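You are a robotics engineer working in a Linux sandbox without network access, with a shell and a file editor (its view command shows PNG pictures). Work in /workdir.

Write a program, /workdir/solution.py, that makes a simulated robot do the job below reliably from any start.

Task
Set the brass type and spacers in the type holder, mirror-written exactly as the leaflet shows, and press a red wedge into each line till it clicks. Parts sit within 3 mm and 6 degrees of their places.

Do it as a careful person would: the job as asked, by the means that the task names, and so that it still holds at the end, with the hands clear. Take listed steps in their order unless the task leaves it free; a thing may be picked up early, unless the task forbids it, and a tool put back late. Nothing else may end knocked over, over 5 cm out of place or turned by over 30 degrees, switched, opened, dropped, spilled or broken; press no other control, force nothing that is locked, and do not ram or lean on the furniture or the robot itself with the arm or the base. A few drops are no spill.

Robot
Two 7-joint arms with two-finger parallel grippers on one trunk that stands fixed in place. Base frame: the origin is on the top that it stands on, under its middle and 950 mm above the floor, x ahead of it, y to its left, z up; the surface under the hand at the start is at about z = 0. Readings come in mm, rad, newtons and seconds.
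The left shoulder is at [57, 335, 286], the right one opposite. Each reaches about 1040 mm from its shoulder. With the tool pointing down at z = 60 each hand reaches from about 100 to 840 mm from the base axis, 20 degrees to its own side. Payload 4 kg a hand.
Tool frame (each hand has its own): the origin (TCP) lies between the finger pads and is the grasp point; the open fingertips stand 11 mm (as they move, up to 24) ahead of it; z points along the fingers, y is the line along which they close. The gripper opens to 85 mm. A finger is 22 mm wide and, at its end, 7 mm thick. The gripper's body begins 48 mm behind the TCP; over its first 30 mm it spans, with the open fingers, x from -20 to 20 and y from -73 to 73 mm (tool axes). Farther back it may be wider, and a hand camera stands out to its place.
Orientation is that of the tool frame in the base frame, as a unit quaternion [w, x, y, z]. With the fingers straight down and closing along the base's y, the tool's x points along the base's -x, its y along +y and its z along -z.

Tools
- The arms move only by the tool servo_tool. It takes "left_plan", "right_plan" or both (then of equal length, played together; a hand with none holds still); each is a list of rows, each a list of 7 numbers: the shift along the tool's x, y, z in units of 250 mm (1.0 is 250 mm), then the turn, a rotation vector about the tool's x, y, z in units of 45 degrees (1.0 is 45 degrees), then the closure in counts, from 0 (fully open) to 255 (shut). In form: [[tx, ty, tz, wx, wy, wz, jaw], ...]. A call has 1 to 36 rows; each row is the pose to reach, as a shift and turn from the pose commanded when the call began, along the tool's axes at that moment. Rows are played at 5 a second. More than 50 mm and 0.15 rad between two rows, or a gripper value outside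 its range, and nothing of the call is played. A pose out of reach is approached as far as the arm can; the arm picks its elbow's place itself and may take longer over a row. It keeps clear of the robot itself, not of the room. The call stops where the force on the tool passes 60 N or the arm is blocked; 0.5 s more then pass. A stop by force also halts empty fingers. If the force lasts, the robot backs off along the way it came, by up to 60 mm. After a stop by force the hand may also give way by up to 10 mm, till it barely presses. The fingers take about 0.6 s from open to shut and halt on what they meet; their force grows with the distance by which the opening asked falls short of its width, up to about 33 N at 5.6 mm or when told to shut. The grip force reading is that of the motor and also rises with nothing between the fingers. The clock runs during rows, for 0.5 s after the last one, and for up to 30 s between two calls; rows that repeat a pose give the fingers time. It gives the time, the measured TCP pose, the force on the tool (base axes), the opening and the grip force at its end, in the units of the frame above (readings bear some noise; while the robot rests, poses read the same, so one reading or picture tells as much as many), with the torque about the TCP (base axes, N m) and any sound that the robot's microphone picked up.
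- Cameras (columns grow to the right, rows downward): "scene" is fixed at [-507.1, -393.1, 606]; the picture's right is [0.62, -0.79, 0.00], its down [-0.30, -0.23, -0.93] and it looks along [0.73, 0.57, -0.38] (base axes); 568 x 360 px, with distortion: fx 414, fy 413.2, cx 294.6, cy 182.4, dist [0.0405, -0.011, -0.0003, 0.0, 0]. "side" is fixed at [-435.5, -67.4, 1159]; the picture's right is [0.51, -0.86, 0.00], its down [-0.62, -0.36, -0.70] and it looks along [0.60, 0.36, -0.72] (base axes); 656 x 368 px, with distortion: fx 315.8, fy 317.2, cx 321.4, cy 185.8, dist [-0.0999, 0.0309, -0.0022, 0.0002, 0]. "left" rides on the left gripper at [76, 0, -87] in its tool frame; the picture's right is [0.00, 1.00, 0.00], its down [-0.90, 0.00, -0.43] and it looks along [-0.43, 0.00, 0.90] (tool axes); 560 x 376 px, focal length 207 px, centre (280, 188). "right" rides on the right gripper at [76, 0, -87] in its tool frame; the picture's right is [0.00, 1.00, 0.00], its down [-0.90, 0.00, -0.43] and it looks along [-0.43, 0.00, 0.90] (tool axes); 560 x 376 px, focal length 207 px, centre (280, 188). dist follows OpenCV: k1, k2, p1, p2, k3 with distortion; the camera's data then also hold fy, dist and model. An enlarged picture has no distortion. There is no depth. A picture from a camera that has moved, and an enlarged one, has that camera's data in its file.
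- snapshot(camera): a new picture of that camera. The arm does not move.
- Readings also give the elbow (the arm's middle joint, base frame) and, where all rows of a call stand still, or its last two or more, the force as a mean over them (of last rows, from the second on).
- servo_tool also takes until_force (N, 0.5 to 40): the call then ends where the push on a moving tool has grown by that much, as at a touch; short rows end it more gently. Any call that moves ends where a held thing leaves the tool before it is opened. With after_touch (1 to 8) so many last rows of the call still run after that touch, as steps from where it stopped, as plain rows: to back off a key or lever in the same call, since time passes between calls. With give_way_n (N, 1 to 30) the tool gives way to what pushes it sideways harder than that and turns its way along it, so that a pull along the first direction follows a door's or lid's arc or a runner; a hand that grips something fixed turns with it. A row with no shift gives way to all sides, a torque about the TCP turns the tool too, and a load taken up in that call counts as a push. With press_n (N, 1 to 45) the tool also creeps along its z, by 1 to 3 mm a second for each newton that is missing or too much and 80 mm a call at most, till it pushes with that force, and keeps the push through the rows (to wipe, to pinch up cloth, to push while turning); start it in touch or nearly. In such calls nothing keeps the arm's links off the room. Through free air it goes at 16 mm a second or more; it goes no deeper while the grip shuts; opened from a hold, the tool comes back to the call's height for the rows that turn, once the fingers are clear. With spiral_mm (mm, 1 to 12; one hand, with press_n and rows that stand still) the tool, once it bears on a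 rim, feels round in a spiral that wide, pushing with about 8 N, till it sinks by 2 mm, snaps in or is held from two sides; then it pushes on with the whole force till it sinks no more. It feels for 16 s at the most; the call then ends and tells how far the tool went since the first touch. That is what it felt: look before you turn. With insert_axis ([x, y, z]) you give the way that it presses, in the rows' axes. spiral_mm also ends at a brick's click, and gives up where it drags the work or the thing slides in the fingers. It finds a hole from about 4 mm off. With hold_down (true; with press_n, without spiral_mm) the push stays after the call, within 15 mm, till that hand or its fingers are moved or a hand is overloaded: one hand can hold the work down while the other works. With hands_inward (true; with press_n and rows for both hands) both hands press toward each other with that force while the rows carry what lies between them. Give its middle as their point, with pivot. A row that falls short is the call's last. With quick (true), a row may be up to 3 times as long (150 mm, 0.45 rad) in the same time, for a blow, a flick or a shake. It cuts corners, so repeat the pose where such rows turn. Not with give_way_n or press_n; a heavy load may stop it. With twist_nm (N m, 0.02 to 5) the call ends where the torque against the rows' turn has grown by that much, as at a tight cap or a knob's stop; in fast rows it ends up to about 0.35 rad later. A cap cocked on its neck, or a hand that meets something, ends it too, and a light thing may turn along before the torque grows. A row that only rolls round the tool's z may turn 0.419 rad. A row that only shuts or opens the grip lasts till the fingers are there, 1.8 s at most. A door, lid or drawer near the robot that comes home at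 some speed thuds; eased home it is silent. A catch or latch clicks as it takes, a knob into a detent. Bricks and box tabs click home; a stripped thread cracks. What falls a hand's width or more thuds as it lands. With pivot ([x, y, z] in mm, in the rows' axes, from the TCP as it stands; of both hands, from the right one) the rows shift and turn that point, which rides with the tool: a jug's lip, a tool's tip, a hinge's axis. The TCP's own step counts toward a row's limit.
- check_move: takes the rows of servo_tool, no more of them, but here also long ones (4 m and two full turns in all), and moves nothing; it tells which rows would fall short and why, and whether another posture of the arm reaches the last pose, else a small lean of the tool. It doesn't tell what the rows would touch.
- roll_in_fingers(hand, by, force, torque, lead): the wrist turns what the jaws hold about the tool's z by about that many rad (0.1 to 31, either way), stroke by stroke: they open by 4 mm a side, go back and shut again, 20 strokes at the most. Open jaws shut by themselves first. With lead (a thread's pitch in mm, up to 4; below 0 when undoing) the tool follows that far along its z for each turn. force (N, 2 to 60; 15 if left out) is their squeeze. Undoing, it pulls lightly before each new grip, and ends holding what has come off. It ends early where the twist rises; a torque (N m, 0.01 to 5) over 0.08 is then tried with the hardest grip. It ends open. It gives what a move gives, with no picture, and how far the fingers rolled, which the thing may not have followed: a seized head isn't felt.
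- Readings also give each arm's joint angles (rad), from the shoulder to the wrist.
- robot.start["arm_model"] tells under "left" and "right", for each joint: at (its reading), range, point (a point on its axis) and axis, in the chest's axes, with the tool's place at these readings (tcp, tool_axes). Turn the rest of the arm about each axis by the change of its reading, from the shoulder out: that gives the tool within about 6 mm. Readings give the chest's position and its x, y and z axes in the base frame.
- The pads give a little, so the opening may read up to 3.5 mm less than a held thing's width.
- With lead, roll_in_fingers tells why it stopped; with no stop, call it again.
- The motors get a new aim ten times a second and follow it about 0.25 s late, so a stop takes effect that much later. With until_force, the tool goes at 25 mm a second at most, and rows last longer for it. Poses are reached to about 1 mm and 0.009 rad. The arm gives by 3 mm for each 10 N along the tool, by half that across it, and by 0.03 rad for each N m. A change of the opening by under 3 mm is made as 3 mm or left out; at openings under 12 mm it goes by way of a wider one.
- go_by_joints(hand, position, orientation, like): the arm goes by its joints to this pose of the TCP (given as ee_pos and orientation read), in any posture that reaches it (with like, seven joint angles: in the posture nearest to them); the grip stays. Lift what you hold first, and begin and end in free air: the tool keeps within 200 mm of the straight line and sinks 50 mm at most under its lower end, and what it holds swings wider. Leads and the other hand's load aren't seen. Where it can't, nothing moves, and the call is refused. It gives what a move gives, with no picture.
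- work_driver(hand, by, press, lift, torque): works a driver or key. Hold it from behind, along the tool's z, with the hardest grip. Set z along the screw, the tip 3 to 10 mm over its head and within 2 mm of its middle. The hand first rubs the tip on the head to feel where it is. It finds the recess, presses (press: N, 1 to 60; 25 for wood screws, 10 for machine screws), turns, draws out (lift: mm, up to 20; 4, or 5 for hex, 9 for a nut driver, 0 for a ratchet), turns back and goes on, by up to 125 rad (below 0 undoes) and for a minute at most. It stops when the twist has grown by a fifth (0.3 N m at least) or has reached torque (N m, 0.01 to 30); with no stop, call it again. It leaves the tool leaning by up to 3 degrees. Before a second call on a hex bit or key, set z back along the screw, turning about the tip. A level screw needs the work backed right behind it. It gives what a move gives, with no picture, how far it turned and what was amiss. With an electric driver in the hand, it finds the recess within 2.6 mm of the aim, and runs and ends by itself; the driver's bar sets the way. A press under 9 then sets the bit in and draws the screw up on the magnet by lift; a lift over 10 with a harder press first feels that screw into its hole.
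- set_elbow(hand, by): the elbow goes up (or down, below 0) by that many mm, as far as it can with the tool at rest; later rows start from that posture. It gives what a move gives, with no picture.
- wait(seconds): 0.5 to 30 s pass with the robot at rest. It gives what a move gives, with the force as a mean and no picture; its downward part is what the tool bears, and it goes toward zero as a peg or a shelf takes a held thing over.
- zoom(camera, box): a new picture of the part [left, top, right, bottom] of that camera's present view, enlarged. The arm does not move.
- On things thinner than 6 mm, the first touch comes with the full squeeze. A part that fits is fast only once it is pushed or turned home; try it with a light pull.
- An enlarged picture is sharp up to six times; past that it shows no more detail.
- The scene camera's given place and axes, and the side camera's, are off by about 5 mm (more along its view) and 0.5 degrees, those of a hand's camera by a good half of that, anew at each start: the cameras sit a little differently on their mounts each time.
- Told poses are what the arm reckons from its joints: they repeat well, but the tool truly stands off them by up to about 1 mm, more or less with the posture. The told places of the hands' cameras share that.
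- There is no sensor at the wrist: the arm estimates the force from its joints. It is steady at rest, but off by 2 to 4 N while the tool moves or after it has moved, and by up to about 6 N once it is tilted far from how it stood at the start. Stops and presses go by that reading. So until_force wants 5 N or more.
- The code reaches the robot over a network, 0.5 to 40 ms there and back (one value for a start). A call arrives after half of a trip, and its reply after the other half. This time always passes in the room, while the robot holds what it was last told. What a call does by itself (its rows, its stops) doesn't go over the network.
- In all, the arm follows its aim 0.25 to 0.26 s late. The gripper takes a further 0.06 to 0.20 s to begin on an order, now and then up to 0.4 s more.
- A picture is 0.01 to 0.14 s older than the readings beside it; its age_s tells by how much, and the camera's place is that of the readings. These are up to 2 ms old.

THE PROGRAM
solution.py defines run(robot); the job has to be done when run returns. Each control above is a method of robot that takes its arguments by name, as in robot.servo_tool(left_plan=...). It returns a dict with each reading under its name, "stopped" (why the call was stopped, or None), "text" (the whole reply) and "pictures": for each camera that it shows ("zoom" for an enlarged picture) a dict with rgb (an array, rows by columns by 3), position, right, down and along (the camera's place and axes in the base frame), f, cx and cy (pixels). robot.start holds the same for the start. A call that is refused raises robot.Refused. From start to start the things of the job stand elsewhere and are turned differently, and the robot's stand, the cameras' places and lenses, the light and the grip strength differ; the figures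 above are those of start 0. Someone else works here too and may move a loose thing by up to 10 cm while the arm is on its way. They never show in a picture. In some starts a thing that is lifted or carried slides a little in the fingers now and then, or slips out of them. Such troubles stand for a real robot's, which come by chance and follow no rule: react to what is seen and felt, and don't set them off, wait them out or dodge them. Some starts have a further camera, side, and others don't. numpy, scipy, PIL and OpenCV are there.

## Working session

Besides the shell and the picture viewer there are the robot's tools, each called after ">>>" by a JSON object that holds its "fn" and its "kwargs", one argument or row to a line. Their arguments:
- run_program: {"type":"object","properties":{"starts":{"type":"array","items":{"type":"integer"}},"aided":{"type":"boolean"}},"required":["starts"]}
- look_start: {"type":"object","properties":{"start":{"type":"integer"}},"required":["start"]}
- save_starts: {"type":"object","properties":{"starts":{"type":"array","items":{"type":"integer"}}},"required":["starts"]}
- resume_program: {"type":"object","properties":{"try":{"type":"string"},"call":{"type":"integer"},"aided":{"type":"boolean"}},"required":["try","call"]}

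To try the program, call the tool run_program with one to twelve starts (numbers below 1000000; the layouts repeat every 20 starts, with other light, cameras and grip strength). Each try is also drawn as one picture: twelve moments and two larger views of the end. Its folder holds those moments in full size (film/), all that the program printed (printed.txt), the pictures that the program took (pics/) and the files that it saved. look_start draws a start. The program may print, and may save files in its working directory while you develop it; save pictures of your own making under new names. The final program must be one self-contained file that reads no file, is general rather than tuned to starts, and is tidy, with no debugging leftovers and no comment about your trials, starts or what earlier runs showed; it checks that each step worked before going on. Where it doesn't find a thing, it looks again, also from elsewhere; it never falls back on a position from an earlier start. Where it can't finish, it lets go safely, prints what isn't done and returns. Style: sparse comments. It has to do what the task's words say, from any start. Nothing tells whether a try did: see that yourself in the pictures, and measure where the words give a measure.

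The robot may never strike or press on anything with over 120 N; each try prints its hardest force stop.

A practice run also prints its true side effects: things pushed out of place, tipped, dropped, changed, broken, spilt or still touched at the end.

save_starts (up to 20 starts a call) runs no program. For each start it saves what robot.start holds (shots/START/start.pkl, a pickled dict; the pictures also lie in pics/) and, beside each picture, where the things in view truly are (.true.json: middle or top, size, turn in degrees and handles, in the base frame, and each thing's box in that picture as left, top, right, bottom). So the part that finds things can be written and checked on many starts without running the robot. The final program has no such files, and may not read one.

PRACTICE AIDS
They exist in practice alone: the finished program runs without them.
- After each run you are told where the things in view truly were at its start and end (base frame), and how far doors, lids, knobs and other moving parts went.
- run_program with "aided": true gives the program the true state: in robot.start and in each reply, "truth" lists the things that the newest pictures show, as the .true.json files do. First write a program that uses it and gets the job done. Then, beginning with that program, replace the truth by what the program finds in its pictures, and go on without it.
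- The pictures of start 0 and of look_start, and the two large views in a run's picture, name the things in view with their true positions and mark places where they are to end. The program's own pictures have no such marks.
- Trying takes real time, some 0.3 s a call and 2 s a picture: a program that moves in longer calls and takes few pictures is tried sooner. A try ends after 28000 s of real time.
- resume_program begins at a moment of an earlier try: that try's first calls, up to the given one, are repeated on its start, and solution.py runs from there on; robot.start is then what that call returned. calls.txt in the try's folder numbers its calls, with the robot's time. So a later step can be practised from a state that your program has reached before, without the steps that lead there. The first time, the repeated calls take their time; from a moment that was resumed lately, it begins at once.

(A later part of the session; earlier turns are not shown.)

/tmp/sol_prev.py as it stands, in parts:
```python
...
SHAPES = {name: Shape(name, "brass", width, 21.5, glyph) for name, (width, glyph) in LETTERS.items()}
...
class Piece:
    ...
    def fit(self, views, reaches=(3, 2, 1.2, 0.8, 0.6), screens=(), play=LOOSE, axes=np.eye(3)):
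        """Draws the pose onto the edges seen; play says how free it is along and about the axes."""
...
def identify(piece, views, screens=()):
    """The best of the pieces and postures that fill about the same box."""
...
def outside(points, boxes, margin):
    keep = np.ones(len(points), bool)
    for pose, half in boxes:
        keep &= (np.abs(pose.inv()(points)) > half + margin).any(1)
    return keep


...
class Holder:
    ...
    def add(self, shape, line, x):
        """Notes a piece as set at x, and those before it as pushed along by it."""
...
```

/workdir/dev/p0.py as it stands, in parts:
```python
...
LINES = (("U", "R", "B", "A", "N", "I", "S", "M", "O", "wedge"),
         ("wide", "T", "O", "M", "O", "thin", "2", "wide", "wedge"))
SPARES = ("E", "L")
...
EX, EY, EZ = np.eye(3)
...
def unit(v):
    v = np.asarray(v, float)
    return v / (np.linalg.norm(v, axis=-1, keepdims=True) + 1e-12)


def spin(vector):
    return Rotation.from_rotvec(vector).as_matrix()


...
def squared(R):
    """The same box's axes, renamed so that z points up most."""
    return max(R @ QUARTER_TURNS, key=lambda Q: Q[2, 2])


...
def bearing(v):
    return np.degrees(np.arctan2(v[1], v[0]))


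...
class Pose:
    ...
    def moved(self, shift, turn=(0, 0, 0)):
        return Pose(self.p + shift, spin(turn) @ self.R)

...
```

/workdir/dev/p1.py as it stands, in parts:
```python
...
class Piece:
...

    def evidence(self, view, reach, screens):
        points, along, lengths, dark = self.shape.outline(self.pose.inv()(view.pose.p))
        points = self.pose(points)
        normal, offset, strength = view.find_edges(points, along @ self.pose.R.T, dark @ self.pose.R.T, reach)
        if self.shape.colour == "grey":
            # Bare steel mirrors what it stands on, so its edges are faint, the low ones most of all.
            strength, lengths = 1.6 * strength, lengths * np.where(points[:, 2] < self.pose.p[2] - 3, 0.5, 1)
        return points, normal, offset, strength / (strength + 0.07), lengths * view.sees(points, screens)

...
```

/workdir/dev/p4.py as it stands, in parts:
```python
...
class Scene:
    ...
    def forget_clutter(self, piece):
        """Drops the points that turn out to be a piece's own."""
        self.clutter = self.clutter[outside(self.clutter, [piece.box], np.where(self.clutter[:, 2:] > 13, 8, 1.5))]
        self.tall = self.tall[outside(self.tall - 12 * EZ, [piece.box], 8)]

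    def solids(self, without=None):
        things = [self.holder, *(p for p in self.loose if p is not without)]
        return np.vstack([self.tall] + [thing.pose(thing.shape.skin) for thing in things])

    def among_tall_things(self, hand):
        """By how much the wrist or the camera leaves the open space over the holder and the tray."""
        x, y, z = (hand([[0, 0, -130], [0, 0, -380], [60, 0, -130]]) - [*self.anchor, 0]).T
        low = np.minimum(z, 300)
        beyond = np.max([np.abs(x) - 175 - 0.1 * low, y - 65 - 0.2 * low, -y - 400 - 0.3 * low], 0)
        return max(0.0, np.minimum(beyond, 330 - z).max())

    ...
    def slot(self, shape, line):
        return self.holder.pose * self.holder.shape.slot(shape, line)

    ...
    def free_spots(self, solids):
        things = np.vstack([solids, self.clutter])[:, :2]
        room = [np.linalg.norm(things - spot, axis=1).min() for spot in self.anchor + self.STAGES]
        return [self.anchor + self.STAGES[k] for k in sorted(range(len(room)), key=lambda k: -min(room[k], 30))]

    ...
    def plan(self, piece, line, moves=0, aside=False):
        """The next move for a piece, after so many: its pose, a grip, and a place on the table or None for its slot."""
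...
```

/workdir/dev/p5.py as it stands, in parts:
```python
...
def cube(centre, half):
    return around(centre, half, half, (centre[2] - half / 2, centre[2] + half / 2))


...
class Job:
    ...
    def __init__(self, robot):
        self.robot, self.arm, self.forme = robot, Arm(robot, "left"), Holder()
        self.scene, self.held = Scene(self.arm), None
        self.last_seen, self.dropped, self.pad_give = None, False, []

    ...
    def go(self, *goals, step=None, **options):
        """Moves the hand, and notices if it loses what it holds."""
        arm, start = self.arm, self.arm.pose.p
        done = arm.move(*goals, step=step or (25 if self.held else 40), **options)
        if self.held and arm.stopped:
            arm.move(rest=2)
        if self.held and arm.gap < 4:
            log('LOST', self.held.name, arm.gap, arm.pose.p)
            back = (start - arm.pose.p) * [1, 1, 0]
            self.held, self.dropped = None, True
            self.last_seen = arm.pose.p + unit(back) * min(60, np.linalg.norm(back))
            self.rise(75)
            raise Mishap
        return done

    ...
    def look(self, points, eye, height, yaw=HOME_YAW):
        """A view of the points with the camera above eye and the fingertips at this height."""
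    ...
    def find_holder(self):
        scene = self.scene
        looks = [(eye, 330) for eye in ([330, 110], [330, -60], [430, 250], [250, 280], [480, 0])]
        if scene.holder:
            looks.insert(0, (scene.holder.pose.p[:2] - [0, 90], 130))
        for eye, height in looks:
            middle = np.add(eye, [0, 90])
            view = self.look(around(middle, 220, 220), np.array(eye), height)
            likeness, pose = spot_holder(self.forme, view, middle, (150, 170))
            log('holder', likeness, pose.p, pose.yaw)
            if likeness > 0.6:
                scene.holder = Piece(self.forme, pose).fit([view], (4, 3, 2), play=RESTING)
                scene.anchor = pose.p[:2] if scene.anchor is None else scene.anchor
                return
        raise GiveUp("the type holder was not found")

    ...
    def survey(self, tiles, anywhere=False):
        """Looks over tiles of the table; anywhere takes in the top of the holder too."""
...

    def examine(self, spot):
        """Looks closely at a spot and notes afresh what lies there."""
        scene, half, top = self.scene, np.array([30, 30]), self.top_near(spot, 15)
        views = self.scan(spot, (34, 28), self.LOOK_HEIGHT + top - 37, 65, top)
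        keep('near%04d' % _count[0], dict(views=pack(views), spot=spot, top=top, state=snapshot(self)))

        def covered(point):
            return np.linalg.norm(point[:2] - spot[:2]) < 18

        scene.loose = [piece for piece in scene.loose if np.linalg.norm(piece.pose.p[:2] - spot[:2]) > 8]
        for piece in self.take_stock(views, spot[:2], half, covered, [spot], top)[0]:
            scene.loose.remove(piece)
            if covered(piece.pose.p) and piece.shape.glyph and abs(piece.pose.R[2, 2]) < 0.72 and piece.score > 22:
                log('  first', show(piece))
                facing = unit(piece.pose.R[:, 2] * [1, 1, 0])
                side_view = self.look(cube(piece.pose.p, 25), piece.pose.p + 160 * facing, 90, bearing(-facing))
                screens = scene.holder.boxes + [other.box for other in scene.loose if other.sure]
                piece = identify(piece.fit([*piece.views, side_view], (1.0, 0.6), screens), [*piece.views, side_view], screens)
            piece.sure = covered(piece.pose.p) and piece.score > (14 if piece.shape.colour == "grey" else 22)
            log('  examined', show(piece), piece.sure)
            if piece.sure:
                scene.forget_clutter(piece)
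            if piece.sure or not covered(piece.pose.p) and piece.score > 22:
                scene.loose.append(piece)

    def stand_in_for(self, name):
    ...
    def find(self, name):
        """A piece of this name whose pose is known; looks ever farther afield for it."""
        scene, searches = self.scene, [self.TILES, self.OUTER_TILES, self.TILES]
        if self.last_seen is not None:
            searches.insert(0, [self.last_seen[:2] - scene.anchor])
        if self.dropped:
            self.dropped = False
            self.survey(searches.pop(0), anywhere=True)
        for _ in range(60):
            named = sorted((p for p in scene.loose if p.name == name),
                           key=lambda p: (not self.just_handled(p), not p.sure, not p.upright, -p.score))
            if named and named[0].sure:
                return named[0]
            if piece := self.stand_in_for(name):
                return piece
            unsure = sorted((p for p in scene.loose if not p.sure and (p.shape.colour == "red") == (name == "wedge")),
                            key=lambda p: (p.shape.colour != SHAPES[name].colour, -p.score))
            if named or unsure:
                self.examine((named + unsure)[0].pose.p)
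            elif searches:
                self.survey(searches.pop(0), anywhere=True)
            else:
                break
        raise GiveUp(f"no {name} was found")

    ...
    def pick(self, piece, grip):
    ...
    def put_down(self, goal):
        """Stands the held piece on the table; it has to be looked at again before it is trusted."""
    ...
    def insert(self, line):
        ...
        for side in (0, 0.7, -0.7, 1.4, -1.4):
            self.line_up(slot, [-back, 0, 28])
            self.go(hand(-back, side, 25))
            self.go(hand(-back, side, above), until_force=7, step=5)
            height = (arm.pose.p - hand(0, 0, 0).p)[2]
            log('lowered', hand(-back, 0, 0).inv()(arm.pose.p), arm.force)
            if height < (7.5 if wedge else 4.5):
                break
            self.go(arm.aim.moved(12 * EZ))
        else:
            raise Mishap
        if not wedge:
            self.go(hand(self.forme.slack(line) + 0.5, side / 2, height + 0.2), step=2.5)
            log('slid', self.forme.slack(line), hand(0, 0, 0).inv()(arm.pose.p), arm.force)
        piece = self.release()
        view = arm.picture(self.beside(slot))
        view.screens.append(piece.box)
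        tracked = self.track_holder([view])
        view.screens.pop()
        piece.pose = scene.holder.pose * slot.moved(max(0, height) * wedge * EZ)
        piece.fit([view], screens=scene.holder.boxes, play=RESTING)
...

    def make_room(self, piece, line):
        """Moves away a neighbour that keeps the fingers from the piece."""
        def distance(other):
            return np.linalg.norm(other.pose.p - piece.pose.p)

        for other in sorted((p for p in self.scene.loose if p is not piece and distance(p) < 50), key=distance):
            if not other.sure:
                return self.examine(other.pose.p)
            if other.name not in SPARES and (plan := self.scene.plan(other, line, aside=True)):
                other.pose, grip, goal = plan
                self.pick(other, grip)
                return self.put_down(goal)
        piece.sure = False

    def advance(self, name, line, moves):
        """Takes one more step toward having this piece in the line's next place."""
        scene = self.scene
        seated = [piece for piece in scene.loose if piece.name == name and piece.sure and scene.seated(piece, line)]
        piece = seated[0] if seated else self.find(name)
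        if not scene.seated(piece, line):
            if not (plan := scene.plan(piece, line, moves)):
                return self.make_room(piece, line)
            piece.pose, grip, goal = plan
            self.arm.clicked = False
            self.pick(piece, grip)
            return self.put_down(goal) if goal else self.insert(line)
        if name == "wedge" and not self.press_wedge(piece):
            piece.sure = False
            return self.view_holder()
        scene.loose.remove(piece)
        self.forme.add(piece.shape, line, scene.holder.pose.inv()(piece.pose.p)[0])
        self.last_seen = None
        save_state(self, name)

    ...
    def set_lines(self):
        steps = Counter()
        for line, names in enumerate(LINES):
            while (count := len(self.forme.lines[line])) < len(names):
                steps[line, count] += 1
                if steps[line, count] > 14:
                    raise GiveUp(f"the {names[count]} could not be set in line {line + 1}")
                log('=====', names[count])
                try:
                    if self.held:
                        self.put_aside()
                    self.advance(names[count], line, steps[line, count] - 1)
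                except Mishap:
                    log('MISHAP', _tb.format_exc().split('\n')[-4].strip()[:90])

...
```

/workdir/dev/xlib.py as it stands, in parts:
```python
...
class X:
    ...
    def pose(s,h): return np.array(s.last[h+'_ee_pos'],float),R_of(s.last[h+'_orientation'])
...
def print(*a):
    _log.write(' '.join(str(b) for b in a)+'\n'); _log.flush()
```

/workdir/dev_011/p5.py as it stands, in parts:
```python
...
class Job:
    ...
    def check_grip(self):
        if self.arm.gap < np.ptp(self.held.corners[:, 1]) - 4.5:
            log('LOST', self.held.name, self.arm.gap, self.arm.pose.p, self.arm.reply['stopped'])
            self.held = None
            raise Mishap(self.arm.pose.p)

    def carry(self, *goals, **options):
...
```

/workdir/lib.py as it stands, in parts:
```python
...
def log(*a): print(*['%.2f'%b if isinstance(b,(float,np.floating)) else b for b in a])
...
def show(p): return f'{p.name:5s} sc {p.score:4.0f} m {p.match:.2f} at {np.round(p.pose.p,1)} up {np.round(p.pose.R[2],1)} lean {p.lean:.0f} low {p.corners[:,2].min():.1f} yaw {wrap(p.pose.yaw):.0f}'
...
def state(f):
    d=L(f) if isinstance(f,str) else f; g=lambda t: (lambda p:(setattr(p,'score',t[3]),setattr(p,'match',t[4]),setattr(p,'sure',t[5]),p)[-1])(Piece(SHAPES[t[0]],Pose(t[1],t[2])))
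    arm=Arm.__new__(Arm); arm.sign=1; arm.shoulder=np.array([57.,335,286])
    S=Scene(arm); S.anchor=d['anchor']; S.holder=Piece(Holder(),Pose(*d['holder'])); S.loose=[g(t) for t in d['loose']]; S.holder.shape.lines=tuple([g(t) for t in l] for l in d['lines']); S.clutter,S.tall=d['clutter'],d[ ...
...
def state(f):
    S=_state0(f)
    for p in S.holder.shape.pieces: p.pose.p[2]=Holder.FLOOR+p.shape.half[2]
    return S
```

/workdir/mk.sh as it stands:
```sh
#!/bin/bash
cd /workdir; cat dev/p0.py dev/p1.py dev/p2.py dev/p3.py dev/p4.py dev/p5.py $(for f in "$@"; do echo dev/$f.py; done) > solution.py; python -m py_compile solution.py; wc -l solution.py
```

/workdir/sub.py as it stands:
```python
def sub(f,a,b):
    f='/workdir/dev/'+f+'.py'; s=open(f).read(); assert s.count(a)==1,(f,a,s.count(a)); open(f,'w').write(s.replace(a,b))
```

```bash
cd /workdir && cat > ed.py <<'E'
from sub import sub
sub('p5','self.last_seen, self.dropped, self.pad_give = None, False, []','self.last_seen, self.to_search, self.pad_give = None, None, []')
sub('p5','''            self.held, self.dropped = None, True
            self.last_seen = arm.pose.p + unit(back) * min(60, np.linalg.norm(back))
''','''            self.held = None
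            self.last_seen = self.to_search = arm.pose.p + unit(back) * min(60, np.linalg.norm(back))
''')
sub('p5','''        if self.last_seen is not None:
            searches.insert(0, [self.last_seen[:2] - scene.anchor])
        if self.dropped:
            self.dropped = False
            self.survey(searches.pop(0), anywhere=True)
''','''        if self.to_search is not None:
            self.survey([self.to_search[:2] - scene.anchor], anywhere=True)
            self.to_search = None
        elif self.last_seen is not None:
            searches.insert(0, [self.last_seen[:2] - scene.anchor])
''')
sub('p5','''            self.go(arm.aim.moved(12 * EZ))
        else:
            raise Mishap
''','''            self.go(arm.aim.moved(12 * EZ))
        else:
            self.to_search = arm.pose.p
            raise Mishap
''')
s=open('dev/p5.py').read(); i=s.index('    def make_room('); j=s.index('        if name == "wedge" and not self.press_wedge')
s=s[:i]+'''    def clear_away(self, pieces, line):
        """Takes a step toward having the first of these pieces out of the way; tells whether there was one to take."""
        for piece in pieces:
            if not piece.sure:
                self.examine(piece.pose.p)
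                return True
            if piece.name not in SPARES and (plan := self.scene.plan(piece, line, aside=True)):
                piece.pose, grip, goal = plan
                self.pick(piece, grip)
                self.put_down(goal)
                return True
        return False

    def advance(self, name, line, moves):
        """Takes one more step toward having this piece in the line's next place."""
        scene = self.scene
        seated = [piece for piece in scene.loose if piece.name == name and piece.sure and scene.seated(piece, line)]
        piece = seated[0] if seated else self.find(name)
        if not scene.seated(piece, line):
            if not scene.on_holder(piece) and self.clear_away(filter(scene.on_holder, scene.loose), line):
                return
            if not (plan := scene.plan(piece, line, moves)):
                piece.sure = self.clear_away(scene.neighbours(piece), line)
                return
            piece.pose, grip, goal = plan
            self.arm.clicked = False
            self.pick(piece, grip)
            return self.put_down(goal) if goal else self.insert(line)
'''+s[j:]
open('dev/p5.py','w').write(s)
sub('p4','''    def among_tall_things(''','''    def on_holder(self, piece):
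        return piece.bottom > 12 and not outside(piece.pose.p[None], [self.holder.box], [3, 3, 50])[0]

    def neighbours(self, piece):
        distance = {other: np.linalg.norm(other.pose.p - piece.pose.p) for other in self.loose if other is not piece}
        return sorted((other for other in distance if distance[other] < 50), key=distance.get)

    def among_tall_things(''')
sub('p5','if steps[line, count] > 14:','if steps[line, count] > 20:')
sub('p5','''            if piece.sure:
                scene.forget_clutter(piece)
''','''            if piece.sure:
                scene.forget_clutter(piece)
                if piece.lean < 6 and abs(piece.bottom) < 1.5:
                    piece.pose = piece.lying_at(piece.pose.p)
''')
sub('p1','''    def evidence(self''','''    def lying_at(self, spot):
        """The pose in which the piece rests on the table at this spot, on the side that is lowest now."""
        up = squared(self.pose.R)[:, 2]
        R = spin(np.arccos(min(1, up[2])) * unit(np.cross(up, EZ))) @ self.pose.R
        return Pose([*spot[:2], -(self.shape.corners @ R[2]).min()], R)

    def evidence(self''')
sub('p5','''        scene = self.scene
        now = self.arm.pose * self.held.pose
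        flat = squared(now.R)
        level = spin(np.arccos(min(1, flat[2, 2])) * unit(np.cross(flat[:, 2], EZ))) @ now.R
        self.put_down(Pose([*scene.free_spots(scene.solids())[0], np.abs(level[2]) @ self.held.shape.half], level))
''','''        spot = self.scene.free_spots(self.scene.solids())[0]
        self.put_down(Piece(self.held.shape, self.arm.pose * self.held.pose).lying_at(spot))
''')
sub('p5','''                log('  first', show(piece))
                facing = unit(piece.pose.R[:, 2] * [1, 1, 0])
                side_view = self.look(cube(piece.pose.p, 25), piece.pose.p + 160 * facing, 90, bearing(-facing))
                screens = scene.holder.boxes + [other.box for other in scene.loose if other.sure]
                piece = identify(piece.fit([*piece.views, side_view], (1.0, 0.6), screens), [*piece.views, side_view], screens)
''','''                log('  first', show(piece))
                piece = self.read_from_the_side(piece)
''')
sub('p5','''    def examine(self, spot):''','''    def read_from_the_side(self, piece):
        """Looks at a lying letter's face, and again if that turns out to be on another side."""
        screens = self.scene.holder.boxes + [other.box for other in self.scene.loose if other.sure]
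        for _ in range(3):
            facing = unit(piece.pose.R[:, 2] * [1, 1, 0])
            views = [*piece.views, self.look(cube(piece.pose.p, 25), piece.pose.p + 160 * facing, 90, bearing(-facing))]
            piece = identify(piece.fit(views, (1.0, 0.6), screens), views, screens)
            if piece.pose.R[:, 2] @ facing > 0.5 or abs(piece.pose.R[2, 2]) > 0.72:
                break
        return piece

    def examine(self, spot):''')
E
python ed.py; ./mk.sh dbg e9; cat > t26.py <<'E'
# replay planner on the start states of earlier runs: first move for each sure/unsure piece
from t24 import *
for run in sys.argv[1:]:
    S=state(glob.glob(f'runs/{run}/state_start*')[0]); out=[]; t=time.time()
    for p in list(S.loose):
        if p.name in SPARES or p.score<30: continue
        r=S.plan(p,0)
        if r is None: out.append(p.name+':NONE')
        elif r[2] is not None and p.standing or S.among_tall_things(r[0]*r[1].hand)>0 or r[2] and S.among_tall_things(r[2]*r[1].hand)>0: out.append('%s:%s/%d'%(p.name,'stage' if r[2] else 'slot',r[1].tilt)+('T%.0f'%max(S.among_tall_things(r[0]*r[1].hand),S.among_tall_things(r[2]*r[1].hand) if r[2] else 0)).replace('T0',''))
    print(run[4:],'%.0fs'%(time.time()-t),*out,flush=True)
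E
(timeout 560 python t26.py 013_start4{0,1,3,5,7} 013_start50 014_start4{6,8,9} 017_start62 > a.txt 2>&1 & timeout 560 python t26.py 014_start5{1,2,3,4,5,6} 017_start{59,64,77} > b.txt 2>&1; wait); cat a.txt b.txt
```

```text
1850 solution.py
start40 10s
start41 7s M:stage/0 wide:stage/-28
start43 8s M:stage/0
start45 6s
start47 6s
start50 10s wedge:NONE
start46 6s
start48 8s wide:stage/-15
start49 6s
start62 7s wide:stage/0 wide:stage/0
start51 8s
start52 9s B:stage/0
start53 9s
start54 9s O:stage/-28 wide:stage/-28
start55 9s M:stage/0 S:stage/-15
start56 6s T:stage/0
start59 5s
start64 8s
start77 8s U:stage/0
```

```bash
cd /workdir && cat > t25.py <<'E'
from t24 import *
S=state(glob.glob(f'runs/013_start50/state_start*')[0])
for p in S.loose:
    if p.name=='wedge': print(show(p),S.plan(p,0) is not None,[show(q) for q in S.neighbours(p)])
E
python t25.py | sed -E 's/ +/ /g'; grep -E "wedge" runs/013_start50/log.txt | grep -E "plan|exam|hover" | cut -c1-150
```

```text
wedge sc 62 m 0.68 at [383.1 24.4 6.7] up [-1. -0. 0.] lean 0 low 0.2 yaw -3 False ['N sc 123 m 0.62 at [416.1 22.3 11.1] up [ 0. -0. 1.] lean 1 low 0.2 yaw 121', 'M sc 136 m 0.61 at [398.4 -15.6 20. ] up [-0. 0. 1.] lean 0 low 9.2 yaw -90']
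wedge sc 60 m 0.72 at [ 300.7 -128.9 15.8] up [ 1. -0. 0.] lean 1 low 9.3 yaw -168 True ['A sc 133 m 0.70 at [ 264.1 -117. 10.9] up [0. 0. 1.] lean 1 low -0.1 yaw 8', 'thin sc 33 m 0.61 at [ 350.1 -127.4 19. ] up [-0. -0. 1.] lean 1 low 8.9 yaw 171']
[197 676]   examined wedge sc 58 m 0.67 at [382.6  24.7   6.9] up [-1. -0. -0.] lean 0 low 0.4 yaw -3 True
[197 678] plan wedge 76.90 ('[1.95 4.5  0.  ] [-69.3  69.3 -69.3]', 141, 30.3) [475.   159.     6.45] [ 58.1  75.7 -58.1]
[199 690] hover wedge sc 73 m 0.82 at [383.   24.6   6.9] up [-1. -0. -0.] lean 0 low 0.4 yaw -3 shift [ 0.4  -0.09 -0.  ] -0.27
[219 740]   examined wedge sc 64 m 0.71 at [475.5 158.6   7.3] up [ 1. -0.  0.] lean 0 low 0.7 yaw 105 True
[219 744] plan wedge 44.89 ('[1.86 0.   1.64] [  -0. -125.   -0.]', 84, 30.0) [475.   159.    10.65] [ -0.  -0. -90.]
[221 762] hover wedge sc -34 m 0.07 at [474.3 159.1   7.3] up [ 1. -0.  0.] lean 0 low 0.7 yaw 106 shift [-1.16  0.56  0.  ] 0.90
[238 811]   examined wedge sc 71 m 0.74 at [ 300.6 -128.9   15.8] up [-1. -0. -0.] lean 0 low 9.3 yaw 11 True
[238 813] plan wedge 46.22 ('[4.36 0.   1.64] [  -0. -125.   -0.]', 50, 30.0) [475.   159.    10.65] [ -0.  -0. -90.]
[240 845] hover wedge sc 80 m 0.86 at [ 300.2 -128.5   15.8] up [ 1.  0. -0.] lean 0 low 9.3 yaw -169 shift [-0.37  0.36 -0.  ] -0.15
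[262 901]   examined wedge sc 51 m 0.70 at [475.1 158.7  11.3] up [0. 0. 1.] lean 1 low 0.6 yaw -90 True
[262 901] plan wedge 4.04 ('[-5.75  0.    1.15] [180.   0.   0.]', 111, 29.0) None
[264 906] hover wedge sc 66 m 0.76 at [475.  158.9  11.3] up [0. 0. 1.] lean 1 low 0.6 yaw -90 shift [-0.01  0.24 -0.  ] -0.33
[591 2008]   examined wedge sc 49 m 0.62 at [451.4  93.2   6.8] up [-1.  0.  0.] lean 1 low 0.2 yaw -72 True
[591 2014] plan wedge 44.70 ('[1.86 0.   1.64] [  -0. -125.   -0.]', 84, 30.0) [475.   159.    10.65] [ -0.  -0. -90.]
[593 2027] hover wedge sc 66 m 0.76 at [451.8  92.6   6.8] up [ 1. -0.  0.] lean 1 low 0.2 yaw 108 shift [ 0.45 -0.62 -0.  ] -0.61
[615 2088]   examined wedge sc 44 m 0.64 at [474.7 159.   11. ] up [0. 0. 1.] lean 1 low 0.2 yaw -90 True
[615 2088] plan wedge 4.04 ('[-5.75  0.    1.15] [180.   0.   0.]', 111, 29.0) None
[617 2098] hover wedge sc 68 m 0.77 at [474.7 159.3  11. ] up [0. 0. 1.] lean 1 low 0.2 yaw -90 shift [-0.07  0.34 -0.  ] -0.38
```

```bash
cd /workdir && cat > t26.py <<'E'
from t24 import *
for run in sys.argv[1:]:
    S=state(glob.glob(f'runs/{run}/state_start*')[0]); out=[]; t=time.time()
    S.loose=[p for p in S.loose if p.score>25]
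    for line,names in enumerate(LINES):
      for n in names:
        c=sorted((p for p in S.loose if p.name==n),key=lambda p:(not p.sure,not p.upright,-p.score))
        if c:
            p=c[0]; r=S.plan(p,line)
            if r is None: out.append(n+':NONE'+str([q.name for q in S.neighbours(p)]))
            elif r[2] is not None and p.standing: out.append('%s:stage/%d'%(n,r[1].tilt))
            elif r[1].area<45: out.append('%s:area%.0f'%(n,r[1].area))
            S.loose.remove(p)
        S.holder.shape.add(SHAPES[n],line,S.holder.shape.slot(SHAPES[n],line).p[0])
    print(run[9:],*out,end=' | ',flush=True)
E
(timeout 560 python t26.py 013_start4{0,1,3,5,7} 013_start50 014_start4{6,8,9} 017_start62 > a.txt 2>&1 & timeout 560 python t26.py 014_start5{1,2,3,4,5,6} 017_start{59,64,77} > b.txt 2>&1; wait); cat a.txt b.txt
```

```text
40 | 41 M:stage/0 wide:stage/-28 | 43 M:stage/0 wedge:area43 | 45 | 47 wedge:area40 | 50 | 46 wedge:area32 thin:area39 | 48 wedge:area40 | 49 | 62 | 51 wedge:area43 | 52 B:stage/0 wedge:area43 | 53 | 54 O:stage/-28 wide:stage/-28 | 55 S:stage/-15 M:stage/0 | 56 T:stage/0 wedge:area42 | 59 | 64 | 77 U:stage/0 wedge:area40 | 
```

```bash
cd /workdir; ls; ls runs | tail -5; wc -l dev/*.py; cat mk.sh
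```

```text
__pycache__
a.txt
b.txt
dev
dev_011
dev_012
dev_014
dev_017
dump.py
ed.py
endv.py
flips.py
glyphs.pkl
holds.py
hunt.py
jt.py
lib.py
log.txt
mk.sh
mont.py
mounts.pkl
mv.sh
o.png
pics
pk.py
runs
sel.sh
shots
sm.sh
solution.py
start0
sub.py
t1.py
t10.py
t11.py
t12.py
t13.py
t14.py
t15.py
t16.py
t17.py
t18.py
t19.py
t2.py
t20.py
t21.py
t22.py
t23.py
t24.py
t25.py
t26.py
t3.py
t4.py
t5.py
t6.py
t7.py
t8.py
t9.py
t_cal.py
t_cal2.py
t_dims.py
t_find.py
t_glyph.py
t_j.py
t_poly.py
t_reach.py
t_sl.py
t_sw.py
tri.py
tri2.py
v
019_start77
020_start41
020_start64
020_start69
020_start74
    54 dev/dbg.py
    35 dev/e1.py
    20 dev/e2.py
    29 dev/e3.py
    14 dev/e4.py
     9 dev/e5.py
    12 dev/e6.py
    21 dev/e7.py
    13 dev/e8.py
    21 dev/e9.py
    82 dev/old_p4.py
   125 dev/p0.py
   334 dev/p1.py
   249 dev/p2.py
   282 dev/p3.py
   215 dev/p4.py
   570 dev/p5.py
   109 dev/v0.py
    70 dev/xlib.py
  2264 total
#!/bin/bash
cd /workdir; cat dev/p0.py dev/p1.py dev/p2.py dev/p3.py dev/p4.py dev/p5.py $(for f in "$@"; do echo dev/$f.py; done) > solution.py; python -m py_compile solution.py; wc -l solution.py
```

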